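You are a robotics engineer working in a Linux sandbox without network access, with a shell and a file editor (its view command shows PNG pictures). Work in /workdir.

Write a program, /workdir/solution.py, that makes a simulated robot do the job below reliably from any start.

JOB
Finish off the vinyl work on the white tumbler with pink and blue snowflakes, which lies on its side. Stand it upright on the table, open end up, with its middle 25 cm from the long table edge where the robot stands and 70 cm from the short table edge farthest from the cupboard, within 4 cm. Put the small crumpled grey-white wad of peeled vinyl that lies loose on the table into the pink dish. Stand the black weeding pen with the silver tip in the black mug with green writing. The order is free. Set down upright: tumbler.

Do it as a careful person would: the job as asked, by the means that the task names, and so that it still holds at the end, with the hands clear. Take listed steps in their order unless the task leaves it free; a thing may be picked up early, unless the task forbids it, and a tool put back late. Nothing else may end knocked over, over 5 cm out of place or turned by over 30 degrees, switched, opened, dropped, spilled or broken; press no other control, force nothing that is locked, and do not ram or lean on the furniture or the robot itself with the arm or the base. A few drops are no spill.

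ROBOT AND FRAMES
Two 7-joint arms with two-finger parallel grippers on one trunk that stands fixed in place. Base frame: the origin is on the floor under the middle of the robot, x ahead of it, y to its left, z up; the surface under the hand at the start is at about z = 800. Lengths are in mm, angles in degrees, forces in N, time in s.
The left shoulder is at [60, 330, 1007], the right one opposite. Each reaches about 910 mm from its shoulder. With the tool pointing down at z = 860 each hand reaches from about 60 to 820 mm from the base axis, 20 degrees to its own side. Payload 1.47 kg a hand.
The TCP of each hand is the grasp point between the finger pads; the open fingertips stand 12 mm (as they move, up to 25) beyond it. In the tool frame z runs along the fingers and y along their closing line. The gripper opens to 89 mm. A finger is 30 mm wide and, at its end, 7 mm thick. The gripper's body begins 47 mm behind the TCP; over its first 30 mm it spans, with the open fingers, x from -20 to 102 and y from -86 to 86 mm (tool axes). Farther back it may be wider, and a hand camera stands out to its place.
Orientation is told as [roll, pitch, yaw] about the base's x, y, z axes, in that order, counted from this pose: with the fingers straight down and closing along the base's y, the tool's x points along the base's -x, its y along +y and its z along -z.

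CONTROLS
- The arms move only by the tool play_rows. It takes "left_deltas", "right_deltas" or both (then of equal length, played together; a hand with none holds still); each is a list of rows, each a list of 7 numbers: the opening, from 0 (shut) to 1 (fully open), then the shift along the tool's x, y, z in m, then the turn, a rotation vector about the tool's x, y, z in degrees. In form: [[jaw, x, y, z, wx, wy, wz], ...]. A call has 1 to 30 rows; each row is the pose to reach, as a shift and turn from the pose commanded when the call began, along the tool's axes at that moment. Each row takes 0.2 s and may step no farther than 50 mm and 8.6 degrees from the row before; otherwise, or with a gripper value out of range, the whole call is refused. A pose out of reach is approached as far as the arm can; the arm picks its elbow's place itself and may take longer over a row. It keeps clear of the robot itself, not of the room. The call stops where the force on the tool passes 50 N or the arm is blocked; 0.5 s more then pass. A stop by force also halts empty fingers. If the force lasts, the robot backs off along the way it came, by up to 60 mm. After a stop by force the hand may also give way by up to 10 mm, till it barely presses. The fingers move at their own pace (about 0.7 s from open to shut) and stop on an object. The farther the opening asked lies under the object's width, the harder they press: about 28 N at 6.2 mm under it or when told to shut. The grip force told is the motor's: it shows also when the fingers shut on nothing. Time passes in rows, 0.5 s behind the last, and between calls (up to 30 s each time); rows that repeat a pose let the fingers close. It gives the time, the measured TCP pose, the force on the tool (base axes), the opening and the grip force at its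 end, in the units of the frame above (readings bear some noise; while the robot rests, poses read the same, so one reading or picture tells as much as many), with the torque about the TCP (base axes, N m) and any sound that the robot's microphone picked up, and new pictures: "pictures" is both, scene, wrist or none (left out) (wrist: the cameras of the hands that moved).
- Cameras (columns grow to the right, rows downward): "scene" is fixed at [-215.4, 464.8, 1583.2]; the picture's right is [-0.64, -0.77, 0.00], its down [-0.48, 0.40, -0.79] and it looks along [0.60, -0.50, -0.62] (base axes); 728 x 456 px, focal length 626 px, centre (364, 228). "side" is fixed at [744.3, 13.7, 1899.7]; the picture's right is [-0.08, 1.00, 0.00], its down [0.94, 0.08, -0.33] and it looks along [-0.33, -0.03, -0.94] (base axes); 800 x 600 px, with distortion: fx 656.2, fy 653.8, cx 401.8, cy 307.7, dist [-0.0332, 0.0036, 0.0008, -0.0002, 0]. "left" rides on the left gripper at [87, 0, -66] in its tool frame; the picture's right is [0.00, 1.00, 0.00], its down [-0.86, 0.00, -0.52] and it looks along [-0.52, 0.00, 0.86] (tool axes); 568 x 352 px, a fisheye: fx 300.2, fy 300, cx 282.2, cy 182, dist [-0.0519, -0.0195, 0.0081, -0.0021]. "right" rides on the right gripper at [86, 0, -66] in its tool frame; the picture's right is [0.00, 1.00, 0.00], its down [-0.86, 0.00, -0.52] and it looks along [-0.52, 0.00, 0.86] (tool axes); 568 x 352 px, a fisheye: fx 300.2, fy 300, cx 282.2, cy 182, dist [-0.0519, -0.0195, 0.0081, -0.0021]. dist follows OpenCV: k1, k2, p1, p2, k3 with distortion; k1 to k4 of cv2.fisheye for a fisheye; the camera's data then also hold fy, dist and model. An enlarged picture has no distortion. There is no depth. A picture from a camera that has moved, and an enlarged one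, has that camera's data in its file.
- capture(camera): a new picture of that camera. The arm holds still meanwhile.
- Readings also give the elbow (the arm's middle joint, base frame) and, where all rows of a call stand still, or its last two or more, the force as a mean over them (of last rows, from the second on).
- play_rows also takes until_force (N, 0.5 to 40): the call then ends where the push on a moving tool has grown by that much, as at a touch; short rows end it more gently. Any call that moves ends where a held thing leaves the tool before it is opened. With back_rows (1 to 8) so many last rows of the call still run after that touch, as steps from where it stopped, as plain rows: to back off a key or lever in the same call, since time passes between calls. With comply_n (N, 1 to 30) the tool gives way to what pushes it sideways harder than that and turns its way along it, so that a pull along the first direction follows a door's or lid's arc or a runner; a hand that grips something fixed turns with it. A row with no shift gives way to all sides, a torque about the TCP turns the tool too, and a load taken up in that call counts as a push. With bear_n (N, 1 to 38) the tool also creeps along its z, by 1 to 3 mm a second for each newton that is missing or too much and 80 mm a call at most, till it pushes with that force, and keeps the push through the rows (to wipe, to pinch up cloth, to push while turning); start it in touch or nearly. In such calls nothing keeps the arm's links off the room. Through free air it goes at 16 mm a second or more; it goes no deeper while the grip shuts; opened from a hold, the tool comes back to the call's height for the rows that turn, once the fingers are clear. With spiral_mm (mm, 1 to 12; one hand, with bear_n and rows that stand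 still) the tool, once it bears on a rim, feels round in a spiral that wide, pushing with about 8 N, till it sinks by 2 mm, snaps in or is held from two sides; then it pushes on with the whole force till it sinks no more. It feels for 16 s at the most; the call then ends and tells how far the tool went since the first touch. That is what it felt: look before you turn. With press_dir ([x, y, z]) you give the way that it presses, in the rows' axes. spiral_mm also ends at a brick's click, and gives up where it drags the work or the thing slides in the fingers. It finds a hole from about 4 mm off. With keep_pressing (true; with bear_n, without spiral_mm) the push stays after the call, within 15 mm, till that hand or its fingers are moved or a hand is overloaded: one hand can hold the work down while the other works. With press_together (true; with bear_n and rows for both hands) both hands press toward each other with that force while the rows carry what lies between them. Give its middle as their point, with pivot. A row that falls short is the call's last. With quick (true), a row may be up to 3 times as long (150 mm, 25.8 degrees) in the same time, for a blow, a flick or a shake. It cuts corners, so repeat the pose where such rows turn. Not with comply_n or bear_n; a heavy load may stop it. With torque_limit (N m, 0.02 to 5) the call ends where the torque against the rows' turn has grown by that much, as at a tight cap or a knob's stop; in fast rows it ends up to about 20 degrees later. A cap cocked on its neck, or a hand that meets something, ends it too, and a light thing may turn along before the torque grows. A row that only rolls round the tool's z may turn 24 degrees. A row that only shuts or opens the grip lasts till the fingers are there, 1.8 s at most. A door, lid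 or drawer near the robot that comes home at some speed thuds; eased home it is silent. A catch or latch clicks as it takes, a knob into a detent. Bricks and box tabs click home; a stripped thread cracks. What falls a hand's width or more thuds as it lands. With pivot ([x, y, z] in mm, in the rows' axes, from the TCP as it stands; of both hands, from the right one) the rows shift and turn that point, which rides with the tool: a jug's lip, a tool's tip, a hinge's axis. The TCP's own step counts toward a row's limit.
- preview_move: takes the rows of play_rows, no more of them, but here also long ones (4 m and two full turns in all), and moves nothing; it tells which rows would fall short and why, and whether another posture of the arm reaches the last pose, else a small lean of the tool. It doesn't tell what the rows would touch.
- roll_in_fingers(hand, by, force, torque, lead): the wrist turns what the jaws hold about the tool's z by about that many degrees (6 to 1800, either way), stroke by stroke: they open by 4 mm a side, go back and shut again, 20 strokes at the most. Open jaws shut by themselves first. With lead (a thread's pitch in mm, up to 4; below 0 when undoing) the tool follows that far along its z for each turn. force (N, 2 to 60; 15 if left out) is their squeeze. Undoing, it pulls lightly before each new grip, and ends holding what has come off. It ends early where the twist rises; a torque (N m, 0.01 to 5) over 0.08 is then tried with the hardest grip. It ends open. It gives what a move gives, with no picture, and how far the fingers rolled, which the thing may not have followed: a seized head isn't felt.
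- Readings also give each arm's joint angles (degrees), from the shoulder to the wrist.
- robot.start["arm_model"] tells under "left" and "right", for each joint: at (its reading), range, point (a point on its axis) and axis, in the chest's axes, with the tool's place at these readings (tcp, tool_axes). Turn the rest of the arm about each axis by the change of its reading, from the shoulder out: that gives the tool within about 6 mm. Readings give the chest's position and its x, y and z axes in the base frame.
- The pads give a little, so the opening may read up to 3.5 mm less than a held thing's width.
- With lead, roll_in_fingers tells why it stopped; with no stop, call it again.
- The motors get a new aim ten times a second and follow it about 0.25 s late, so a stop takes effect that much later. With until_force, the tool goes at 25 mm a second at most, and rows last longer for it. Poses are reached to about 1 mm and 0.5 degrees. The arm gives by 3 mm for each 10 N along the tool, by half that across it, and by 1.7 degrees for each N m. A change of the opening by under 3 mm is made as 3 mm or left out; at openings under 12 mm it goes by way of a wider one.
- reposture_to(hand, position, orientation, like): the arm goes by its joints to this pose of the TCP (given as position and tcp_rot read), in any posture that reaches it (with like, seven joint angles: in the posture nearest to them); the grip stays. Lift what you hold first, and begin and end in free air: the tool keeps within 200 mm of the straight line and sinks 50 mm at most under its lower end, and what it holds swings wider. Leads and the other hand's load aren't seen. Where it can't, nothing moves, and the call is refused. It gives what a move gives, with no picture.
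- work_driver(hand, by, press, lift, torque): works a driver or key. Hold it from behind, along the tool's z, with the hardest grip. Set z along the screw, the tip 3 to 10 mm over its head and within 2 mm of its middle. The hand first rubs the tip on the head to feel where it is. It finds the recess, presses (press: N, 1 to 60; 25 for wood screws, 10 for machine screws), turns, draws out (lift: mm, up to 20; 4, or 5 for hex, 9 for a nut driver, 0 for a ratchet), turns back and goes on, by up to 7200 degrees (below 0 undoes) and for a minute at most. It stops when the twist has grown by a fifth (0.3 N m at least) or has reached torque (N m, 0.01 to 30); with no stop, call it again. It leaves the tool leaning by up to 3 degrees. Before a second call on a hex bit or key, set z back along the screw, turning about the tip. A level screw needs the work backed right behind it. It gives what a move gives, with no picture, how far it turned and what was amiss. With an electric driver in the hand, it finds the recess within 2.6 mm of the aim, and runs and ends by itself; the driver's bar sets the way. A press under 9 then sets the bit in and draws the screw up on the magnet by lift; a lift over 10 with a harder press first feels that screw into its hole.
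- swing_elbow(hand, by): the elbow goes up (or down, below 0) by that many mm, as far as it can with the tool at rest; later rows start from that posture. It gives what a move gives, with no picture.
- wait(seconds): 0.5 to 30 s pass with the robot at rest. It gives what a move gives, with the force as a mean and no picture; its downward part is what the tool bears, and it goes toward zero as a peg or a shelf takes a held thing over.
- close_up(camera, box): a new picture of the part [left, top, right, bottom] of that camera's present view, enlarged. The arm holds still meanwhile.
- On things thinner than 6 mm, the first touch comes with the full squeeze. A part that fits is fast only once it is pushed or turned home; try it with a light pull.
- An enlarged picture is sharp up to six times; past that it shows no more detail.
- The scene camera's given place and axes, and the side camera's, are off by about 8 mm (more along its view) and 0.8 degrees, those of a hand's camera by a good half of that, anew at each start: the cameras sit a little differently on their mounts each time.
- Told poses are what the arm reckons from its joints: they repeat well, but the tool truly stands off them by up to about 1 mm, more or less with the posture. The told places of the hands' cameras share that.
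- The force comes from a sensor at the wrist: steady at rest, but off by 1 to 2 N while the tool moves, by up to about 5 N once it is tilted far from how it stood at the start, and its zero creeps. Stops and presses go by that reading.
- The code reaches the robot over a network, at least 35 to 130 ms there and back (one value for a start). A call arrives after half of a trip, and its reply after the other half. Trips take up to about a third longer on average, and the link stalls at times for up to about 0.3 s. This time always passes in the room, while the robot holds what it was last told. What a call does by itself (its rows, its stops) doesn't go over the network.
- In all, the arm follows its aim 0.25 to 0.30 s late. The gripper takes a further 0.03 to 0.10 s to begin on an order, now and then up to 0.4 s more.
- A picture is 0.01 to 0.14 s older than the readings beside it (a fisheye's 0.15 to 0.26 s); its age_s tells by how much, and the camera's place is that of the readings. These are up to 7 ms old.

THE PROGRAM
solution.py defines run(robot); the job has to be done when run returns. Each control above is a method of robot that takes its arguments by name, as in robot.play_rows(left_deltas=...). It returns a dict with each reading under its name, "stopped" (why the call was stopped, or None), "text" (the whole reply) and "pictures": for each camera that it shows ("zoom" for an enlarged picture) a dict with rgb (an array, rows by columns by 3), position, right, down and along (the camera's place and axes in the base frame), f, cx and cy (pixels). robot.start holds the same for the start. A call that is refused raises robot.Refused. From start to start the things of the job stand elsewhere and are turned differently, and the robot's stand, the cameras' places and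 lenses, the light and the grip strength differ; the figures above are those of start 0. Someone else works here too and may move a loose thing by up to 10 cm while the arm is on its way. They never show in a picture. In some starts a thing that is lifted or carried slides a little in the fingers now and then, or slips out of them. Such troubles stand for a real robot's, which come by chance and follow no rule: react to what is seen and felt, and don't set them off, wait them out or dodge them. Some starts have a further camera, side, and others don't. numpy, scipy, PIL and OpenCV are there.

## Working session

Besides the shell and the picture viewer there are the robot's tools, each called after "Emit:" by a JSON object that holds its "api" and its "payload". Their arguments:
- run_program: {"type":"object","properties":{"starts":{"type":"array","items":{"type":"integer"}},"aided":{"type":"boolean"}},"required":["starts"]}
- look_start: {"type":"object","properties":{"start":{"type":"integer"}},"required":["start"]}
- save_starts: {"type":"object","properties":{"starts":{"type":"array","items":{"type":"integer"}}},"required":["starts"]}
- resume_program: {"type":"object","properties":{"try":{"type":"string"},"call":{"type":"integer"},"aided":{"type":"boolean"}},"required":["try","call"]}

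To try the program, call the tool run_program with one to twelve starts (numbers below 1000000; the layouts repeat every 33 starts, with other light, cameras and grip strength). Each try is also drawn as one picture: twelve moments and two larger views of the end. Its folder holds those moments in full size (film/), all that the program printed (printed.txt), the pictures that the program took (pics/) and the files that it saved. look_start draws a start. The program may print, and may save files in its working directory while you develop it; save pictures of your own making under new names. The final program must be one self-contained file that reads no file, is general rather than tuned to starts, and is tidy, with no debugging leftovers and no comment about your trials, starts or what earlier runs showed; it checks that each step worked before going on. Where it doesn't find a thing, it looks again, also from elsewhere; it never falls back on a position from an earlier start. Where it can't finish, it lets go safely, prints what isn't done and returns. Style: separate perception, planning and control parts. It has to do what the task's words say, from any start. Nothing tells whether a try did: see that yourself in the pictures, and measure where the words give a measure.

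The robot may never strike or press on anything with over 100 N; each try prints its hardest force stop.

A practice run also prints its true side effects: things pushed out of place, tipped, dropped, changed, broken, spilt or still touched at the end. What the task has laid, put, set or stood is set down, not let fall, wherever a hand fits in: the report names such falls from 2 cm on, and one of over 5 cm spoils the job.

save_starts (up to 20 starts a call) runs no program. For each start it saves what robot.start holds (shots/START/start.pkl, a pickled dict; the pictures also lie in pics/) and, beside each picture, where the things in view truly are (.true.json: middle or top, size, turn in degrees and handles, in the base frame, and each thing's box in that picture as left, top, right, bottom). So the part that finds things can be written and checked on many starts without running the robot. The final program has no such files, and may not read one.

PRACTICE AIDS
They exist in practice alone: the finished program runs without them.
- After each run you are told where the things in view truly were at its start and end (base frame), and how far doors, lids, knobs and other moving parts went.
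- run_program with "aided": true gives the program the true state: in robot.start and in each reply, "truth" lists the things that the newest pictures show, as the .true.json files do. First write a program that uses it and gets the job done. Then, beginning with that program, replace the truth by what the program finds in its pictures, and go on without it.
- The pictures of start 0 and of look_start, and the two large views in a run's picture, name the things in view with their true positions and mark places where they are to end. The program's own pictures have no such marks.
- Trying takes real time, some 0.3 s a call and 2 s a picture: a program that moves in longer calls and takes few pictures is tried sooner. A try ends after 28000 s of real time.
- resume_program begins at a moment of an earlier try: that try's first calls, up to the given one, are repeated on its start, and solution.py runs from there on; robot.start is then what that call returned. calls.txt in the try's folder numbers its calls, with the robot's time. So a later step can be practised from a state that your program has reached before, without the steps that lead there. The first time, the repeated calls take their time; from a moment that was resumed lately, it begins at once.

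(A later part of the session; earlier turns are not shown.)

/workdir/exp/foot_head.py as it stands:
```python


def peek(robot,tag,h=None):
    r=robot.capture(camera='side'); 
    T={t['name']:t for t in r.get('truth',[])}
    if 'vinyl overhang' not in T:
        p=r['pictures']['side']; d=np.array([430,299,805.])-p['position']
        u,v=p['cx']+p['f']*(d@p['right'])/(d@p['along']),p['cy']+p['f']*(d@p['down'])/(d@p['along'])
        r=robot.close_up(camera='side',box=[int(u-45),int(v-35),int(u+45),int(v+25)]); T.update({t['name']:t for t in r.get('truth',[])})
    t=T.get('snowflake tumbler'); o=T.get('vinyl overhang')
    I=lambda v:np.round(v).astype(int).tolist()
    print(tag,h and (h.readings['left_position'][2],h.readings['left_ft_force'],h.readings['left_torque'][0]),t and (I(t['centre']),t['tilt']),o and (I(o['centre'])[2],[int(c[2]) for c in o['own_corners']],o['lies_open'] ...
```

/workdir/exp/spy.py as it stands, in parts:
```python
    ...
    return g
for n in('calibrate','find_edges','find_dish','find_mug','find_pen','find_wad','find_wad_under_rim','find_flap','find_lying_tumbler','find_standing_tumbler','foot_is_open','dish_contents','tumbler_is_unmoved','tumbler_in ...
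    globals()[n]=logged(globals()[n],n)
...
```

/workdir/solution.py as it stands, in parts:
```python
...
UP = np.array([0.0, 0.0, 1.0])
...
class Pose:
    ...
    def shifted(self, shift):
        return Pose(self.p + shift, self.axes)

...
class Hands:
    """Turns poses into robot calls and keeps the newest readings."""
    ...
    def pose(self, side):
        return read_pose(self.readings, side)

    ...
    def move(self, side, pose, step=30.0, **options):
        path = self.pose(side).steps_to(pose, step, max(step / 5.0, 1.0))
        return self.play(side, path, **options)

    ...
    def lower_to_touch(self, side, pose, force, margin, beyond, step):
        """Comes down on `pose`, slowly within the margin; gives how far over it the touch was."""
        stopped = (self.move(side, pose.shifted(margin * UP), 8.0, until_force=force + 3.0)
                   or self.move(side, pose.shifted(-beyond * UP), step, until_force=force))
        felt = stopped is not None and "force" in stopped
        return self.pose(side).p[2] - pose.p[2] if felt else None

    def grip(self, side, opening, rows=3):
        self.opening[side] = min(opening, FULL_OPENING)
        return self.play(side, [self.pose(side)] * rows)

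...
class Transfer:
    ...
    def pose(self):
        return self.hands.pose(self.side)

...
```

Emit:
{"api": "resume_program", "payload": {"try": "038_start23", "call": 199, "aided": true}}

```text
start 23: the program ran to its end; ended at 377 s after 95 calls; force stops 0; side effects: none; picture: runs/044_start23/film.png
truly, at the start (base frame, mm): snowflake tumbler middle [638.0, 163.0, 837.0], turned -112.0 degrees; craft table top [630.0, 150.0, 800.0], turned -90.0 degrees; vinyl wad middle [498.0, 139.0, 806.0], turned -122.0 degrees; scrap dish middle [504.0, -113.0, 815.0], turned 23.0 degrees; weeding pen middle [248.0, 9.0, 807.0], turned -90.0 degrees; steel mug middle [259.0, -162.0, 844.0], turned 143.0 degrees; vinyl overhang middle [542.0, 201.0, 836.0], its own corners [[538.0, 202.0, 800.0], [538.0, 202.0, 800.0], [546.0, 199.0, 800.0], [546.0, 199.0, 800.0]], 39% lying open; vinyl wad middle [517.0, -107.0, 811.0], turned 23.0 degrees; long vinyl strip middle [603.0, 149.0, 812.0], its own corners [[644.0, 120.0, 826.0], [550.0, 185.0, 802.0], [554.0, 189.0, 801.0], [645.0, 121.0, 821.0]], 100% lying open; tumbler cradle middle [545.0, -270.0, 821.0], turned -90.0 degrees; size label middle [695.0, -312.0, 950.0], turned 0.0 degrees
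truly, at the end (base frame, mm): snowflake tumbler middle [430.0, 298.0, 903.0], turned 2.0 degrees; craft table top [630.0, 150.0, 800.0], turned -90.0 degrees; vinyl wad middle [491.0, -122.0, 810.0], turned -104.0 degrees; scrap dish middle [504.0, -113.0, 815.0], turned 23.0 degrees; weeding pen middle [271.0, -195.0, 875.0], turned -110.0 degrees; steel mug middle [260.0, -163.0, 844.0], turned 143.0 degrees; resin ball middle [502.0, 479.0, 823.0], turned -90.0 degrees; eye bolt middle [550.0, 484.0, 808.0], turned 100.0 degrees; resin ball middle [620.0, 473.0, 826.0], turned -90.0 degrees; tool tray middle [609.0, 504.0, 804.0], turned -77.0 degrees; key ring bag middle [673.0, 486.0, 811.0]; epoxy cup middle [485.0, 650.0, 831.0], turned -90.0 degrees; microfibre cloth middle [543.0, -608.0, 803.0], its own corners [[466.0, -533.0, 803.0], [470.0, -680.0, 805.0], [617.0, -680.0, 804.0], [613.0, -533.0, 803.0]], 100% lying open; glue bottle cap middle [822.0, 396.0, 920.0], turned -90.0 degrees; paint brush middle [545.0, -480.0, 804.0], turned -2.0 degrees; glue bottle middle [822.0, 396.0, 862.0], turned -90.0 degrees
0.09) ([430, 304, 904], 3) (803, [800, 802, 804, 804], 0.56)
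 press (911.6, [-1.0, -0.6, 5.7], 0.17) ([430, 303, 904], 3) (803, [800, 802, 804, 804], 0.58)
  open (911.6, [0.6, 0.3, -0.2], 0.04) ([430, 303, 904], 3) (803, [800, 802, 804, 804], 0.58)
touch (912.1, [0.6, -0.1, -0.2], 0.05) ([431, 303, 904], 4) (803, [800, 802, 804, 804], 0.57)
 press (911.8, [-0.1, -1.3, 5.3], 0.14) ([431, 303, 904], 3) (803, [800, 802, 804, 804], 0.59)
  open (911.8, [0.6, 0.1, 0.0], 0.02) ([431, 297, 903], 1) (802, [800, 802, 805, 805], 0.64)
touch (912.0, [0.7, 0.1, 0.3], 0.0) ([431, 298, 903], 1) (802, [800, 802, 805, 805], 0.65)
 press (911.9, [0.4, -0.2, 5.8], 0.05) ([431, 298, 903], 1) (802, [800, 802, 805, 805], 0.65)
  open (911.9, [0.6, 0.4, -0.1], 0.03) ([431, 298, 903], 1) (802, [800, 802, 805, 805], 0.65)
touch (926.1, [0.3, 0.0, 0.4], 0.04) ([430, 297, 903], 0) (802, [800, 802, 805, 805], 0.66)
 press (925.9, [0.2, -0.3, 5.8], 0.06) ([430, 297, 903], 0) (802, [800, 802, 805, 805], 0.66)
  open (925.9, [0.8, 0.4, 0.0], 0.0) ([430, 297, 903], 0) (802, [800, 801, 805, 805], 0.65)
touch (925.9, [-1.6, -0.9, 1.0], 0.04) ([430, 298, 903], 0) (802, [800, 801, 805, 805], 0.63)
 press (926.0, [-1.0, -1.4, 1.0], 0.01) ([430, 298, 903], 0) (802, [800, 801, 805, 805], 0.62)
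  open (926.0, [0.9, -0.1, -0.1], 0.02) ([430, 297, 903], 0) (802, [800, 801, 805, 805], 0.63)
touch (925.6, [-2.3, 0.5, 0.4], 0.06) ([430, 297, 903], 0) (802, [800, 801, 805, 805], 0.63)
 press (925.4, [-1.4, 0.3, 0.0], 0.12) ([430, 297, 903], 0) (802, [800, 801, 805, 805], 0.63)
  open (925.5, [0.8, 0.4, -0.1], 0.02) ([429, 297, 903], 0) (802, [800, 801, 805, 805], 0.64)
touch (925.4, [-2.1, -1.7, -0.1], 0.05) ([430, 298, 903], 0) (802, [800, 801, 805, 805], 0.64)
 press (925.4, [-4.1, -2.4, 6.2], 0.08) ([430, 298, 903], 0) (802, [800, 801, 805, 805], 0.64)
  open (925.4, [0.7, 0.2, 0.0], 0.01) ([429, 297, 903], 0) (802, [800, 801, 805, 805], 0.64)
touch (925.5, [-2.5, -1.6, 0.9], 0.01) ([430, 298, 903], 0) (802, [800, 800, 805, 805], 0.63)
 press (925.4, [-3.5, -1.8, 1.6], 0.05) ([430, 298, 903], 0) (802, [800, 800, 805, 805], 0.64)
  open (925.4, [0.7, 0.4, 0.0], -0.01) ([430, 297, 903], 0) (802, [800, 800, 805, 805], 0.63)
touch (925.5, [-3.6, 0.0, 0.1], 0.09) ([430, 298, 903], 0) (802, [800, 800, 805, 805], 0.63)
 press (925.5, [-3.3, -0.2, 0.8], 0.08) ([430, 298, 903], 0) (802, [800, 800, 805, 805], 0.63)
  open (925.3, [1.0, 0.4, 0.0], 0.0) ([430, 298, 903], 0) (802, [800, 800, 805, 805], 0.65)
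```

```bash
cd /workdir && head -5 runs/044_start23/printed.txt; for f in $(grep -l "check/tumbler/is_in_place bler\[[0-9]*,[-0-9]*,90[345]\][-0-9]*/[1-9]" runs/0*/trace.txt); do echo $f; grep -B3 -A3 "lower_to_touch.* t[789][0-9] " $f | grep -v lower_to | tail -6 | cut -c1-75 | grep "IN\|stopped\|F" | sed -E 's/ +/ /g' | head -5;  grep "check/tumbler/is_in_place bler" $f | tail -1 | sed -E 's/.*(bler[^ ]*).*/   \1/'; done 2>&1 | grep -v "^ # " | head -60
```

```text
touch (911.7, [0.6, 0.4, 0.1], -0.01) ([431, 299, 903], 0) (800, [795, 795, 805, 805], 0.28)
 press (911.6, [0.6, 0.5, 6.1], -0.1) ([431, 299, 903], 0) (800, [795, 795, 805, 805], 0.28)
  open (911.6, [0.4, 0.4, 0.0], 0.01) ([433, 304, 904], 3) (803, [800, 802, 804, 804], 0.57)
touch (911.9, [0.8, 0.2, -0.9], 0.09) ([430, 304, 904], 3) (803, [800, 802, 804, 804], 0.56)
 press (911.6, [-1.0, -0.6, 5.7], 0.17) ([430, 303, 904], 3) (803, [800, 802, 804, 804], 0.58)
runs/015_start10/trace.txt
 IN tumbler [-2.2 -0.4 9.8] tilt 3 z 818.0
 IN tumbler [-1.6 0.3 9.5] tilt 2 z 800.0
   bler[429,244,904]-160/2
runs/015_start13/trace.txt
 IN tumbler [-40.9 -0.4 7.5] tilt 7 z 799.0
   bler[428,288,904]-5/2
runs/016_start18/trace.txt
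 IN tumbler [-3.9 -0. 5.7] tilt 0 z 817.0
 IN tumbler [ 0.6 -0.2 4.6] tilt 0 z 806.0
   bler[428,256,904]1/3
runs/016_start20/trace.txt
 IN tumbler [-8.2 0. 10.2] tilt 1 z 810.0
 IN tumbler [-8.2 -0.3 9.3] tilt 1 z 800.0
   bler[430,252,903]-15/1
runs/021_start40/trace.txt
 IN tumbler [-6.5 -0.6 4.2] tilt 0 z 815.0
 IN tumbler [-6.2 -0.6 4. ] tilt 0 z 800.0
   bler[481,205,904]-25/3
runs/021_start46/trace.txt
 IN tumbler [-10.5 -0. 7.4] tilt 1 z 811.0
 IN tumbler [-9.2 -0.2 7.1] tilt 1 z 800.0
   bler[430,301,903]60/1
runs/021_start49/trace.txt
 IN tumbler [-25.6 0.2 8.3] tilt 3 z 809.0
 IN tumbler [-24.4 0.3 7.4] tilt 2 z 799.0
   bler[478,252,903]29/1
runs/034_start74/trace.txt
 IN tumbler [-10.3 0. 5.4] tilt 0 z 812.0
 IN tumbler [-9.8 0.6 5.8] tilt 1 z 800.0
 IN tumbler [-9.8 -0.4 6. ] tilt 1 z 800.0
   bler[482,251,903]13/1
runs/038_start23/trace.txt
 IN tumbler [-9. -0.1 6.6] tilt 1 z 813.0
 IN tumbler [-8.1 -0.5 6.4] tilt 0 z 800.0
 IN tumbler [-8.1 -0.5 6.4] tilt 0 z 800.0
   bler[431,297,903]5/1
runs/038_start27/trace.txt
 IN tumbler [-13.8 -0.4 8.3] tilt 3 z 806.0
 IN tumbler [-11.8 0.4 7.9] tilt 3 z 800.0
 IN tumbler [-11.8 0.7 7.9] tilt 3 z 800.0
   bler[480,300,904]-19/3
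runs/038_start30/trace.txt
 IN tumbler [-6.1 0.6 8.7] tilt 7 z 811.0
 IN tumbler [-5.7 -0.2 8.6] tilt 6 z 799.0
 IN tumbler [-5.7 -0.2 8.6] tilt 6 z 799.0
   bler[437,149,905]-85/4
```

```bash
cd /workdir && cat final_v1.py exp/foot_head.py > solution.py && cat >> solution.py <<'EOF'
def run(robot):
    h=Hands(robot); h.opening['left']=0.0; P=h.pose('left').shifted(-14*UP); s='left'
    h.lower_to_touch(s,P,4.0,14.0,13.0,1.0); peek(robot,'touch',h)
    Q=h.pose(s)
    robot.wait(seconds=3); peek(robot,'wait',h)
    for d in ((3,0,0.5),(-3,0,0.5),(0,3,0.5),(0,-3,0.5),(0,0,0)):
        h.move(s,Q.shifted(np.array(d,float))); peek(robot,d,h)
    h.move(s,Q.shifted(-2.5*UP),1.5,until_force=8.0); peek(robot,' press',h)
    h.grip(s,77.0); peek(robot,'  open',h)
EOF
```

```text
(no output)
```

Emit:
{"api": "resume_program", "payload": {"try": "038_start23", "call": 199, "aided": true}}

```text
start 23: the program ran to its end; ended at 303 s after 19 calls; force stops 0; side effects: none; picture: runs/045_start23/film.png
truly, at the start (base frame, mm): snowflake tumbler middle [638.0, 163.0, 837.0], turned -112.0 degrees; craft table top [630.0, 150.0, 800.0], turned -90.0 degrees; vinyl wad middle [498.0, 139.0, 806.0], turned -122.0 degrees; scrap dish middle [504.0, -113.0, 815.0], turned 23.0 degrees; weeding pen middle [248.0, 9.0, 807.0], turned -90.0 degrees; steel mug middle [259.0, -162.0, 844.0], turned 143.0 degrees; vinyl overhang middle [542.0, 201.0, 836.0], its own corners [[538.0, 202.0, 800.0], [538.0, 202.0, 800.0], [546.0, 199.0, 800.0], [546.0, 199.0, 800.0]], 39% lying open; vinyl wad middle [517.0, -107.0, 811.0], turned 23.0 degrees; long vinyl strip middle [603.0, 149.0, 812.0], its own corners [[644.0, 120.0, 826.0], [550.0, 185.0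, 802.0], [554.0, 189.0, 801.0], [645.0, 121.0, 821.0]], 100% lying open; tumbler cradle middle [545.0, -270.0, 821.0], turned -90.0 degrees; size label middle [695.0, -312.0, 950.0], turned 0.0 degrees
truly, at the end (base frame, mm): snowflake tumbler middle [430.0, 300.0, 903.0], turned 4.0 degrees; craft table top [630.0, 150.0, 800.0], turned -90.0 degrees; vinyl wad middle [491.0, -122.0, 810.0], turned -104.0 degrees; scrap dish middle [504.0, -113.0, 815.0], turned 23.0 degrees; weeding pen middle [271.0, -195.0, 875.0], turned -110.0 degrees; steel mug middle [260.0, -163.0, 844.0], turned 143.0 degrees; short vinyl strip middle [404.0, 321.0, 872.0], its own corners [[394.0, 301.0, 817.0], [421.0, 335.0, 927.0], [425.0, 336.0, 924.0], [394.0, 306.0, 815.0]], 27% lying open; resin ball middle [502.0, 479.0, 823.0], turned -90.0 degrees; eye bolt middle [550.0, 484.0, 808.0], turned 100.0 degrees; resin ball middle [620.0, 473.0, 826.0], turned -90.0 degrees; tool tray middle [609.0, 504.0, 804.0], turned -77.0 degrees; key ring bag middle [673.0, 486.0, 811.0]; epoxy cup middle [485.0, 650.0, 831.0], turned -90.0 degrees; microfibre cloth middle [543.0, -608.0, 803.0], its own corners [[466.0, -533.0, 803.0], [470.0, -680.0, 805.0], [617.0, -680.0, 804.0], [613.0, -533.0, 803.0]], 100% lying open; glue bottle cap middle [822.0, 396.0, 920.0], turned -90.0 degrees; paint brush middle [545.0, -480.0, 804.0], turned -2.0 degrees
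touch (911.7, [0.6, 0.4, 0.1], -0.01) ([431, 299, 903], 0) (800, [795, 795, 805, 805], 0.28)
wait (911.7, [0.6, 0.4, 0.1], -0.01) ([431, 299, 903], 0) (800, [795, 795, 805, 805], 0.28)
(3, 0, 0.5) (912.0, [0.3, 0.7, -2.8], 0.0) ([433, 299, 903], 0) (800, [796, 796, 805, 805], 0.29)
(-3, 0, 0.5) (912.6, [1.6, 1.0, -1.7], 0.05) ([428, 299, 903], 0) (802, [801, 800, 806, 806], 0.71)
(0, 3, 0.5) (912.1, [-0.3, -0.5, -0.9], -0.05) ([430, 303, 903], 0) (802, [800, 800, 805, 805], 0.69)
(0, -3, 0.5) (912.2, [0.2, 2.8, -0.9], 0.27) ([431, 298, 903], 1) (802, [801, 800, 805, 805], 0.68)
(0, 0, 0) (912.2, [0.1, 1.9, -1.1], 0.19) ([430, 298, 903], 0) (802, [800, 800, 805, 805], 0.67)
 press (912.0, [-0.1, 2.0, -0.2], 0.19) ([431, 299, 903], 0) (802, [800, 800, 805, 805], 0.66)
  open (911.2, [0.5, 0.2, -0.1], 0.01) ([430, 300, 903], 0) (802, [800, 800, 805, 805], 0.66)
```

```bash
cd /workdir && echo "est slide / true tilt at hover, at touch"; for f in runs/02[01]_*/trace.txt runs/03[248]_*/trace.txt; do awk -v f=${f:5:11} '/VIEW.*put_tumbler/{match($0,/bler\[[^ ]*/); h=substr($0,RSTART,RLENGTH); sub(/.*\//,"",h)} /^slide_by_(print|mouth)/{s=s" "$0} /IN tumbler/{t=$0; sub(/.*tilt /,"",t); sub(/ .*/,"",t)} /^lower_to_touch/&&h!=""{ if(h>=2||t>=2) print f,"hover",h,"touch",t,s; h=""; s=""}' $f; done | sed -E 's/slide_by_//g; s/ +/ /g' | cut -c1-150; echo; echo slips; for f in runs/01[2-9]_*/trace.txt runs/02[01]_*/trace.txt runs/03[248]_*/trace.txt; do awk -v f=${f:5:11} '/^confirm/{t0=""; c=$2} /^  #.*play/{ if($0~/ w [0-9.]+ (1[5-9]|2[0-9])/ && t0=="") t0=$3; if($0~/held thing left/){match($0,/\[[^]]*\]/); print f,c,"dt",$3-t0,substr($0,RSTART,RLENGTH), ($0~/thud/?"thud":"")}}' $f; done | grep -v " wad " 
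```

```text
est slide / true tilt at hover, at touch
021_start49 hover 3 touch 2 print -> [ 3. -5.2 0.8] (0.891 [ 3. -5.2 0.8]) 
038_start27 hover 4 touch 3 print -> [ 3. -1.5 -0.8] 
038_start30 hover 7 touch 6 print -> None mouth -> None 

slips
012_start5/ pen dt 6.4 [296.3, -74.7, 916.8] thud
012_start5/ tumbler dt 7.2 [570.4, 154.6, 914.9] 
015_start10 tumbler dt 6.7 [590.2, 142.2, 904.2] 
015_start10 tumbler dt 6.1 [589.0, 155.3, 907.8] 
016_start16 tumbler dt 7.1 [627.1, 152.9, 913.6] 
016_start16 tumbler dt 4.8 [678.5, 137.4, 878.1] 
016_start17 pen dt 3.9 [317.6, 60.3, 858.4] 
016_start20 tumbler dt 8.6 [519.0, 190.1, 937.8] 
021_start40 pen dt 1.3 [343.2, -92.4, 857.4] 
021_start40 pen dt 6.1 [342.9, -122.2, 947.2] thud
021_start44 tumbler dt 6.3 [608.8, 130.5, 899.0] 
021_start44 tumbler dt 7.1 [608.4, 130.9, 913.5] 
021_start44 tumbler dt 4.6 [570.1, 170.9, 913.0] 
021_start46 tumbler dt 7.6 [534.4, 228.0, 933.7] 
021_start46 tumbler dt 4.9 [605.2, 254.6, 878.1] 
021_start47 tumbler dt 6.6 [605.1, 132.8, 898.1] 
021_start47 tumbler dt 7.4 [604.3, 132.9, 920.0] 
021_start49 tumbler dt 7.1 [616.7, 158.3, 921.7] 
021_start50 pen dt 3.8 [292.1, 7.9, 857.7] 
032_start41 pen dt 242.7 [341.7, -41.1, 828.0] 
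038_start24 tumbler dt 4.6 [642.4, 105.8, 878.9] 
038_start24 tumbler dt 6.2 [606.3, 128.6, 898.8] 
```

```bash
cd /workdir; ls; ls src dev exp; wc -l src/*.py; cat src/51_job.py
```

```text
dev
exp
final_v1.py
lib_dev.py
pics
runs
shots
solution.py
src
start0
trace.txt
dev:
a.png
b.png
build.py
clean1.py
clean2.py
closes.py
d.py
ed.py
flap.py
flap_edit.py
fw.py
g.py
k.py
lint.py
lt.py
m_left_0.png
m_scene_0.png
m_scene_12.png
m_side_0.png
mc.py
o.py
over.py
p.py
pm.py
show.py
slips.py
slips.sh
sub.py
sum.py
t.sh
ur.py
ur2.py
v.py
wadset.pkl
wadset.py
wadstat.py
wf.py
wf2.py
wf3.py
wf4.py
x1.py
x2.py

exp:
aided_job.py
aj.py
base.py
dev_build.py
e1.py
e2.py
e3.py
e4.py
e5.py
foot_head.py
rel.py
rim.py
spy.py
src_before_nudge
src_before_sight
src_dev
wadtest.py

src:
00_head.py
10_things.py
20_view.py
21_table.py
22_find.py
23_rods.py
24_clutter.py
25_checks.py
30_arm.py
31_room.py
32_plan.py
40_control.py
50_observe.py
51_job.py
   140 src/00_head.py
   188 src/10_things.py
   200 src/20_view.py
   121 src/21_table.py
   231 src/22_find.py
   182 src/23_rods.py
    63 src/24_clutter.py
   108 src/25_checks.py
    90 src/30_arm.py
    61 src/31_room.py
   404 src/32_plan.py
   155 src/40_control.py
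   274 src/50_observe.py
   287 src/51_job.py
  2504 total
# ---------------------------------------------------------------------------
# The job: doing
# ---------------------------------------------------------------------------

STEPS = {"wad": "put the wad of vinyl into the pink dish",
         "pen": "stand the weeding pen in the black mug",
         "tumbler": "stand the tumbler upright at its place"}
HELD_WIDTHS = {"wad": (5.0, 27.0), "pen": (9.5, 18.0), "tumbler": (68.0, 79.0)}


class Transfer:
    """One try to take a thing and set it down at its place."""

    def __init__(self, job, name):
        self.hands, self.pilot, self.planner = job.hands, job.pilot, job.planner
        self.observer, self.scene, self.name = job.observer, job.scene, name
        self.side = self.grasp = self.gripped_view = None
        self.trail = []

    @property
    def pose(self):
        return self.hands.pose(self.side)

    @property
    def thing(self):
        return self.grasp.held.in_base(self.pose)

    def view(self):
        return self.observer.view(self.side)

    def state(self):
        return dict(name=self.name, side=self.side, grasp=self.grasp, start=self.pose,
                    joints=self.hands.joints(self.side))

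    def pinches(self):
        """Whether anything at all is between the shut fingers."""
        if self.hands.opening[self.side] > 0.0:
            return False
        if self.hands.squeeze(self.side) < 15.0:
            self.hands.grip(self.side, 0.0)
        return self.hands.width(self.side) > 2.0

    def holds(self):
        low, high = HELD_WIDTHS[self.name]
        return self.pinches() and low < self.hands.width(self.side) < high

    def passed(self, path):
        """The part of a path up to where the hand is."""
        pose = self.pose
        return path[:1 + np.argmin([pose.distance_to(each) + pose.angle_to(each) for each in path])]

    def run(self):
        before = self.observer.prepare(self.name)
        self.side, self.grasp = self.planner.pick(self.name)
        if self.grasp is None:
            raise Setback(f"no hand can take the {self.name} where it is")
        self.planner.failed.append((self.side, self.grasp.pose))
        self.hands.opening[self.side] = self.grasp.opening
        if not self.pilot.send(self.side, self.grasp.hover):
            raise Setback(f"the hand did not get to the {self.name}")
        try:
            self.take(before)
            self.planner.failed.pop()
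            self.carry(densely(self.pose, [self.pose.shifted(30.0 * UP)], 10.0))
            {"wad": self.put_wad, "pen": self.put_pen, "tumbler": self.put_tumbler}[self.name]()
        except Exception:
            self.let_go()
            raise

    def take(self, before):
        hands, side, grasp = self.hands, self.side, self.grasp
        hands.grip(side, grasp.opening)
        over = self.view()
        grasp.pose = grasp.pose.shifted(self.observer.confirm(self.name, before, over))
        hands.move(side, grasp.hover)
        if self.name == "tumbler":
            if (hands.move(side, grasp.pose, 8.0, until_force=6.0)
                    or not tumbler_is_unmoved(over, self.view(), self.scene.tumbler)):
                raise Setback("the tumbler did not come between the fingers")
        else:
            height = hands.lower_to_touch(side, grasp.pose, 2.0, margin=5.0, beyond=9.0, step=0.6)
            if height is None or height > 4.5:
                raise Setback(f"the fingers did not get down beside the {self.name}")
            hands.move(side, self.pose.shifted(1.6 * UP))
        try:
            self.close_fingers()
        except Setback:
            hands.opening[side] = grasp.opening
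            raise
        self.trail = [self.pose]
        if self.name == "tumbler":
            grasp.held = self.scene.tumbler.in_tool(self.pose).centred()
            self.gripped_view = self.view()

    def close_fingers(self):
        """A wad that pushes the fingers up would squirt out: it is taken crosswise instead."""
        hands, side, scene = self.hands, self.side, self.scene
        unloaded = hands.upward_force(side)
        stopped = hands.feel_for(side, self.grasp.width)
        if self.name == "wad":
            rolls = stopped or hands.upward_force(side) > unloaded + 1.5
            if rolls and scene.wad_rolls_at is None:
                scene.wad_rolls_at = bearing(self.pose.axes[:, 0])
                raise Setback("the wad began to roll between the fingers")
            scene.wad_rolls_at = None
        if stopped or hands.clamp(side) or not self.holds():
            raise Setback(f"the fingers did not close on the {self.name}")

    def carry(self, path):
        """Follows a path with the thing; tells whether the hand got to its end."""
        stopped = self.hands.play(self.side, path)
        self.trail += self.passed(path)
        self.check_hold()
        if stopped and "held thing" not in stopped:
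            raise Setback(f"the way with the {self.name} was blocked")
        return not stopped

    def check_hold(self):
        if not self.holds():
            raise Setback(f"the {self.name} slipped out of the fingers")

    def carry_to_place(self):
        """Carries the thing to over its place; gives the set-down from there."""
        for _ in range(5):
            _, put, path = self.planner.put(**self.state())
            if put is None:
                break
            self.planner.failed.append((self.side, put.pose))
            if self.hands.can_play(self.side, path + densely(put.hover, [put.pose] + put.retreat)):
                arrived = self.carry(path)
                self.planner.failed.pop()
                if arrived:
                    return put
        raise Setback(f"there is no way to the place of the {self.name}")

    def set_down(self, put, force, beyond, highest):
        """Lowers the thing till it is borne, lets it go and takes the hand away."""
        height = self.hands.lower_to_touch(self.side, put.pose, force, 14.0, beyond, step=1.0)
        self.check_hold()
        if height is None and not beyond and self.hands.is_at(self.side, put.pose):
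            height = 0.0
        if height is None or height > highest:
            raise Setback(f"the {self.name} did not come down at its place")
        if put.nestle is not None:
            self.hands.move(self.side, self.pose.shifted(put.nestle), 1.5, until_force=5.0)
        if self.grasp.interim:
            setattr(self.scene, self.name, self.thing)
        else:
            self.scene.put_in_place(self.name, self.thing)
        self.hands.ease_open(self.side, put.opening)
        offset = self.pose.p - put.pose.p
        away = [pose.shifted(offset) for pose in put.retreat]
        self.hands.play(self.side, densely(self.pose, away, 15.0))

    def put_wad(self):
        put = self.carry_to_place()
        if self.observer.dish_has_moved(self.view()):
            put = self.carry_to_place()
        self.set_down(put, force=3.0, beyond=0.0, highest=16.0)

    def put_pen(self):
        if not self.grasp.interim:
            error = pen_end_error(self.view(), self.thing)
            if error is not None and abs(error) > 12.0:
                raise Setback("the pen has shifted in the fingers")
        self.set_down(self.carry_to_place(), force=3.0, beyond=7.0, highest=45.0)

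    def put_tumbler(self):
        put, gripped = self.carry_to_place(), self.grasp.held
        held = tumbler_in_hand(self.gripped_view, self.view(), gripped)
        if np.linalg.norm(held.foot - gripped.foot) > 10.0:
            self.grasp.held = held
            put = self.carry_to_place()
        self.set_down(put, force=4.0, beyond=13.0, highest=45.0)

    def lay_back(self):
        """Feels its way back with the thing to where it lay."""
        rest = self.trail[0]
        for rise in (0.0, 40.0):
            way = [pose.shifted(rise * UP) for pose in self.passed(self.trail)[::-1]
                   if pose.distance_to(rest) > 45.0]
            stopped = self.hands.play(self.side, way, until_force=12.0)
            if not self.pinches():
                return
            if not stopped:
                break
        self.hands.lower_to_touch(self.side, rest, 3.0, margin=14.0, beyond=5.0, step=1.0)
        self.hands.ease_open(self.side, self.grasp.opening)

    def let_go(self):
        """Frees the fingers without dropping anything, and takes the hand away."""
        hands, side, grasp = self.hands, self.side, self.grasp
        if self.trail:
            if self.pinches():
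                self.lay_back()
            lying = self.thing.lying_on(self.scene.table_z)
            setattr(self.scene, self.name, Wad(lying.centre) if self.name == "wad" else lying)
        if hands.opening[side] > 0.0 and self.pose.distance_to(grasp.pose) <= grasp.standoff + 15.0:
            hands.grip(side, hands.opening[side])
            hands.move(side, grasp.hover, 15.0)
        else:
            hands.move(side, self.pose.shifted(130.0 * UP), 15.0)


def succeeds(step, *arguments):
    """Runs a step; whatever goes wrong in it is told and ends that step alone."""
    try:
        step(*arguments)
    except Exception as trouble:
        print(f"{type(trouble).__name__}: {trouble}")
        return False
    return True


class Job:
    """Tries each step till a look shows that it is done."""

    ROUNDS, TRIES, NUDGES = 3, 4, 2

    def __init__(self, robot):
        self.scene = Scene()
        self.hands = Hands(robot)
        self.planner = Planner(robot.start, self.scene)
        self.pilot = Pilot(self.hands, self.planner)
        self.observer = Observer(self.hands, self.pilot, self.planner, self.scene)
        self.handled, self.done, self.doubted = set(), set(), set()
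        self.nudges = 0

    def check(self, name):
        self.doubted.discard(name)
        self.done.discard(name)
        if self.observer.is_in_place(name):
            self.scene.put_in_place(name, getattr(self.scene, name))
            self.done.add(name)

    def free_wad(self):
        """Slides the dish a little way off a wad that has rolled under its rim."""
        hands = self.hands
        if self.nudges == self.NUDGES or not self.observer.sees_wad_under_rim():
            return
        side, poses = self.planner.nudge()
        if poses is None:
            raise Setback("the dish can't be slid off the wad")
        hover, start, end = poses
        if not self.pilot.send(side, hover):
            raise Setback("the hand did not get to the dish")
        hands.grip(side, 0.0)
        if not hands.move(side, start, 8.0, until_force=3.0):
            self.nudges += 1
            hands.move(side, end, 2.0, until_force=6.0)
            hands.move(side, start, 10.0)
        hands.move(side, hover, 15.0)
        hands.grip(side, FULL_OPENING)

    def attempt(self, name):
        transfer = Transfer(self, name)
        smooth = succeeds(transfer.run)
        if transfer.trail:
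            self.handled.add(name)
            if not smooth:
                self.doubted |= self.done
        if name in self.handled:
            succeeds(self.check, name)
        if (name == "wad" and name not in self.done and self.scene.dish and not transfer.trail
                and (transfer.grasp is None or self.scene.wad_is_under_rim())):
            succeeds(self.free_wad)

    def work(self):
        self.observer.survey()
        for _ in range(self.ROUNDS):
            for name, _ in itertools.product(STEPS, range(self.TRIES)):
                if name not in self.done:
                    self.attempt(name)
            for name in sorted(self.doubted):
                succeeds(self.check, name)

    def finish(self):
        for side in SIDES:
            succeeds(self.pilot.rest, side)
        for name in STEPS:
            print(f"{'Done' if name in self.done else 'NOT done'}: {STEPS[name]}")


def run(robot):
    job = Job(robot)
    succeeds(job.work)
    job.finish()
```

```bash
cd /workdir; cat src/40_control.py; cat exp/foot_head.py; cat dev/ed.py; cat dev/t.sh; cat dev/build.py
```

```text
# ---------------------------------------------------------------------------
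# Control
# ---------------------------------------------------------------------------

class Setback(Exception):
    """A step did not work out."""


class Hands:
    """Turns poses into robot calls and keeps the newest readings."""

    ROWS_PER_CALL = 30
    JAW_STEP = 3.5

    def __init__(self, robot):
        self.robot = robot
        self.readings = dict(robot.start)
        self.opening = {side: self.width(side) for side in SIDES}

    def note(self, reply):
        self.readings.update(reply)
        return reply

    def pose(self, side):
        return read_pose(self.readings, side)

    def joints(self, side):
        return np.array(self.readings[f"{side}_joint angles"], float)

    def width(self, side):
        return float(self.readings[f"{side}_grip_width"])

    def squeeze(self, side):
        return float(self.readings[f"{side}_finger_force"])

    def upward_force(self, side):
        return float(self.readings[f"{side}_ft_force"][2])

    def is_at(self, side, pose):
        return self.pose(side).distance_to(pose) < 5.0 and self.pose(side).angle_to(pose) < 3.0

    def rows(self, side, path):
        start = self.pose(side)
        jaw = float(np.clip(self.opening[side] / FULL_OPENING, 0.0, 1.0))
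        rows = [[jaw, *(start.to_tool(pose.p) / 1000.0),
                 *(turn_between(start.axes, pose.axes) @ start.axes)] for pose in path]
        return {f"{side}_deltas": np.array(rows).tolist()}

    def play(self, side, path, **options):
        """Follows a dense path; gives the reason if the robot stopped on the way."""
        while path:
            start = self.pose(side)
            path = start.steps_to(path[0], 45.0, 8.0) + path[1:]
            rows = list(itertools.takewhile(lambda pose: start.angle_to(pose) < 150.0,
                                            path[:self.ROWS_PER_CALL]))
            reply = self.note(self.robot.play_rows(**self.rows(side, rows), **options))
            if reply["stopped"]:
                return reply["stopped"]
            if self.pose(side).distance_to(rows[-1]) > 20.0:
                return "the arm fell short"
            path = path[len(rows):]
        return None

    def move(self, side, pose, step=30.0, **options):
        path = self.pose(side).steps_to(pose, step, max(step / 5.0, 1.0))
        return self.play(side, path, **options)

    def can_play(self, side, path):
        """Asks the robot whether it would follow the path to its end."""
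        stride = int(np.ceil(len(path) / self.ROWS_PER_CALL))
        try:
            reply = self.robot.preview_move(**self.rows(side, path[::-stride][::-1]))
        except self.robot.Refused:
            return True
        return "would fall short" not in reply["text"]

    def jump(self, side, pose, posture):
        angles = Rotation.from_matrix(pose.axes @ TOOL_DOWN).as_euler("xyz", degrees=True)
        try:
            reply = self.robot.reposture_to(hand=side, position=pose.p.tolist(),
                                            orientation=angles.tolist(), like=posture.tolist())
        except self.robot.Refused as refusal:
            return str(refusal)
        return self.note(reply)["stopped"]

    def lower_to_touch(self, side, pose, force, margin, beyond, step):
        """Comes down on `pose`, slowly within the margin; gives how far over it the touch was."""
        stopped = (self.move(side, pose.shifted(margin * UP), 8.0, until_force=force + 3.0)
                   or self.move(side, pose.shifted(-beyond * UP), step, until_force=force))
        felt = stopped is not None and "force" in stopped
        return self.pose(side).p[2] - pose.p[2] if felt else None

    def grip(self, side, opening, rows=3):
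        self.opening[side] = min(opening, FULL_OPENING)
        return self.play(side, [self.pose(side)] * rows)

    def feel_for(self, side, width):
        """Closes step by step till the fingers meet something of about this width."""
        opening, stopped = min(self.opening[side], width + 3 * self.JAW_STEP), None
        while opening > max(width - 9.0, 6.0) and self.squeeze(side) < 5.0 and not stopped:
            opening -= self.JAW_STEP
            stopped = self.grip(side, opening, rows=1)
        return stopped

    def clamp(self, side):
        """Lets what the fingers have met settle between them, then grips it fully."""
        return self.grip(side, self.width(side) + self.JAW_STEP) or self.grip(side, 0.0)

    def ease_open(self, side, opening):
        for _ in range(2):
            self.grip(side, self.width(side) + self.JAW_STEP)
        self.grip(side, max(opening, self.opening[side]))

    def picture(self, side):
        return self.note(self.robot.capture(camera=side))["pictures"][side]

    def enlarged(self, side, box):
        return self.note(self.robot.close_up(camera=side, box=box))["pictures"]["zoom"]


class Pilot:
    """Takes the empty hands from place to place."""

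    def __init__(self, hands, planner):
        self.hands, self.planner = hands, planner

    def state(self, side):
        return dict(side=side, start=self.hands.pose(side), joints=self.hands.joints(side),
                    opening=self.hands.opening[side],
                    idle_joints=self.hands.joints(other_side(side)))

    def follow(self, side, leg):
        if isinstance(leg, tuple):
            return self.hands.jump(side, *leg) is None
        return self.hands.can_play(side, leg) and self.hands.play(side, leg) is None

    def travel(self, side, goal):
        for attempt in range(3):
            if self.hands.is_at(side, goal):
                break
            if attempt == 2:
                escapes = itertools.islice(self.planner.escapes(**self.state(side)), 4)
                any(self.follow(side, path) for path in escapes)
            legs = self.planner.route(goal=goal, may_glide=attempt != 1, **self.state(side))
            all(self.follow(side, leg) for leg in legs or [])
        return self.hands.is_at(side, goal)

    def rest(self, side):
        return self.travel(side, self.planner.rest_pose(side))

    def send(self, side, goal):
        """Takes one hand to a goal, with the other out of its way."""
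        return self.rest(other_side(side)) and self.travel(side, goal)




def peek(robot,tag,h=None):
    r=robot.capture(camera='side'); 
    T={t['name']:t for t in r.get('truth',[])}
    if 'vinyl overhang' not in T:
        p=r['pictures']['side']; d=np.array([430,299,805.])-p['position']
        u,v=p['cx']+p['f']*(d@p['right'])/(d@p['along']),p['cy']+p['f']*(d@p['down'])/(d@p['along'])
        r=robot.close_up(camera='side',box=[int(u-45),int(v-35),int(u+45),int(v+25)]); T.update({t['name']:t for t in r.get('truth',[])})
    t=T.get('snowflake tumbler'); o=T.get('vinyl overhang')
    I=lambda v:np.round(v).astype(int).tolist()
    print(tag,h and (h.readings['left_position'][2],h.readings['left_ft_force'],h.readings['left_torque'][0]),t and (I(t['centre']),t['tilt']),o and (I(o['centre'])[2],[int(c[2]) for c in o['own_corners']],o['lies_open']))
def sub(p,a,b):
    p='/workdir/src/'+p
    s=open(p).read(); assert s.count(a)==1,(p,s.count(a),a); open(p,'w').write(s.replace(a,b))
def between(p,a,b,new):
    p='/workdir/src/'+p
    s=open(p).read(); i=s.index(a); j=s.index(b,i) if b else len(s); open(p,'w').write(s[:i]+new+s[j:])
#!/bin/bash
# brief trace
grep -v '^     IN' runs/$1/trace.txt | grep -v '^  #' | grep -v '/sweep' | grep -v '/zoom' | sed -E 's/ bler\[[^]]*\][-0-9\/]*//; s/ pen\[[^]]*\][-0-9\/]*//; s/ mug\[[^]]*\][-0-9\/]*//; s/prepare\///; s/look_into_dish\///' | grep -v "^NO ROUTE" | uniq | cut -c1-130 | tail -${2:-60}
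import glob,sys
parts=[open(f).read().strip('\n') for f in sorted(glob.glob('/workdir/src/*.py'))]
if len(sys.argv)>1: parts+= [open(f).read().strip('\n') for f in sys.argv[1:]]
open('/workdir/solution.py','w').write('\n\n\n'.join(parts)+'\n')
```

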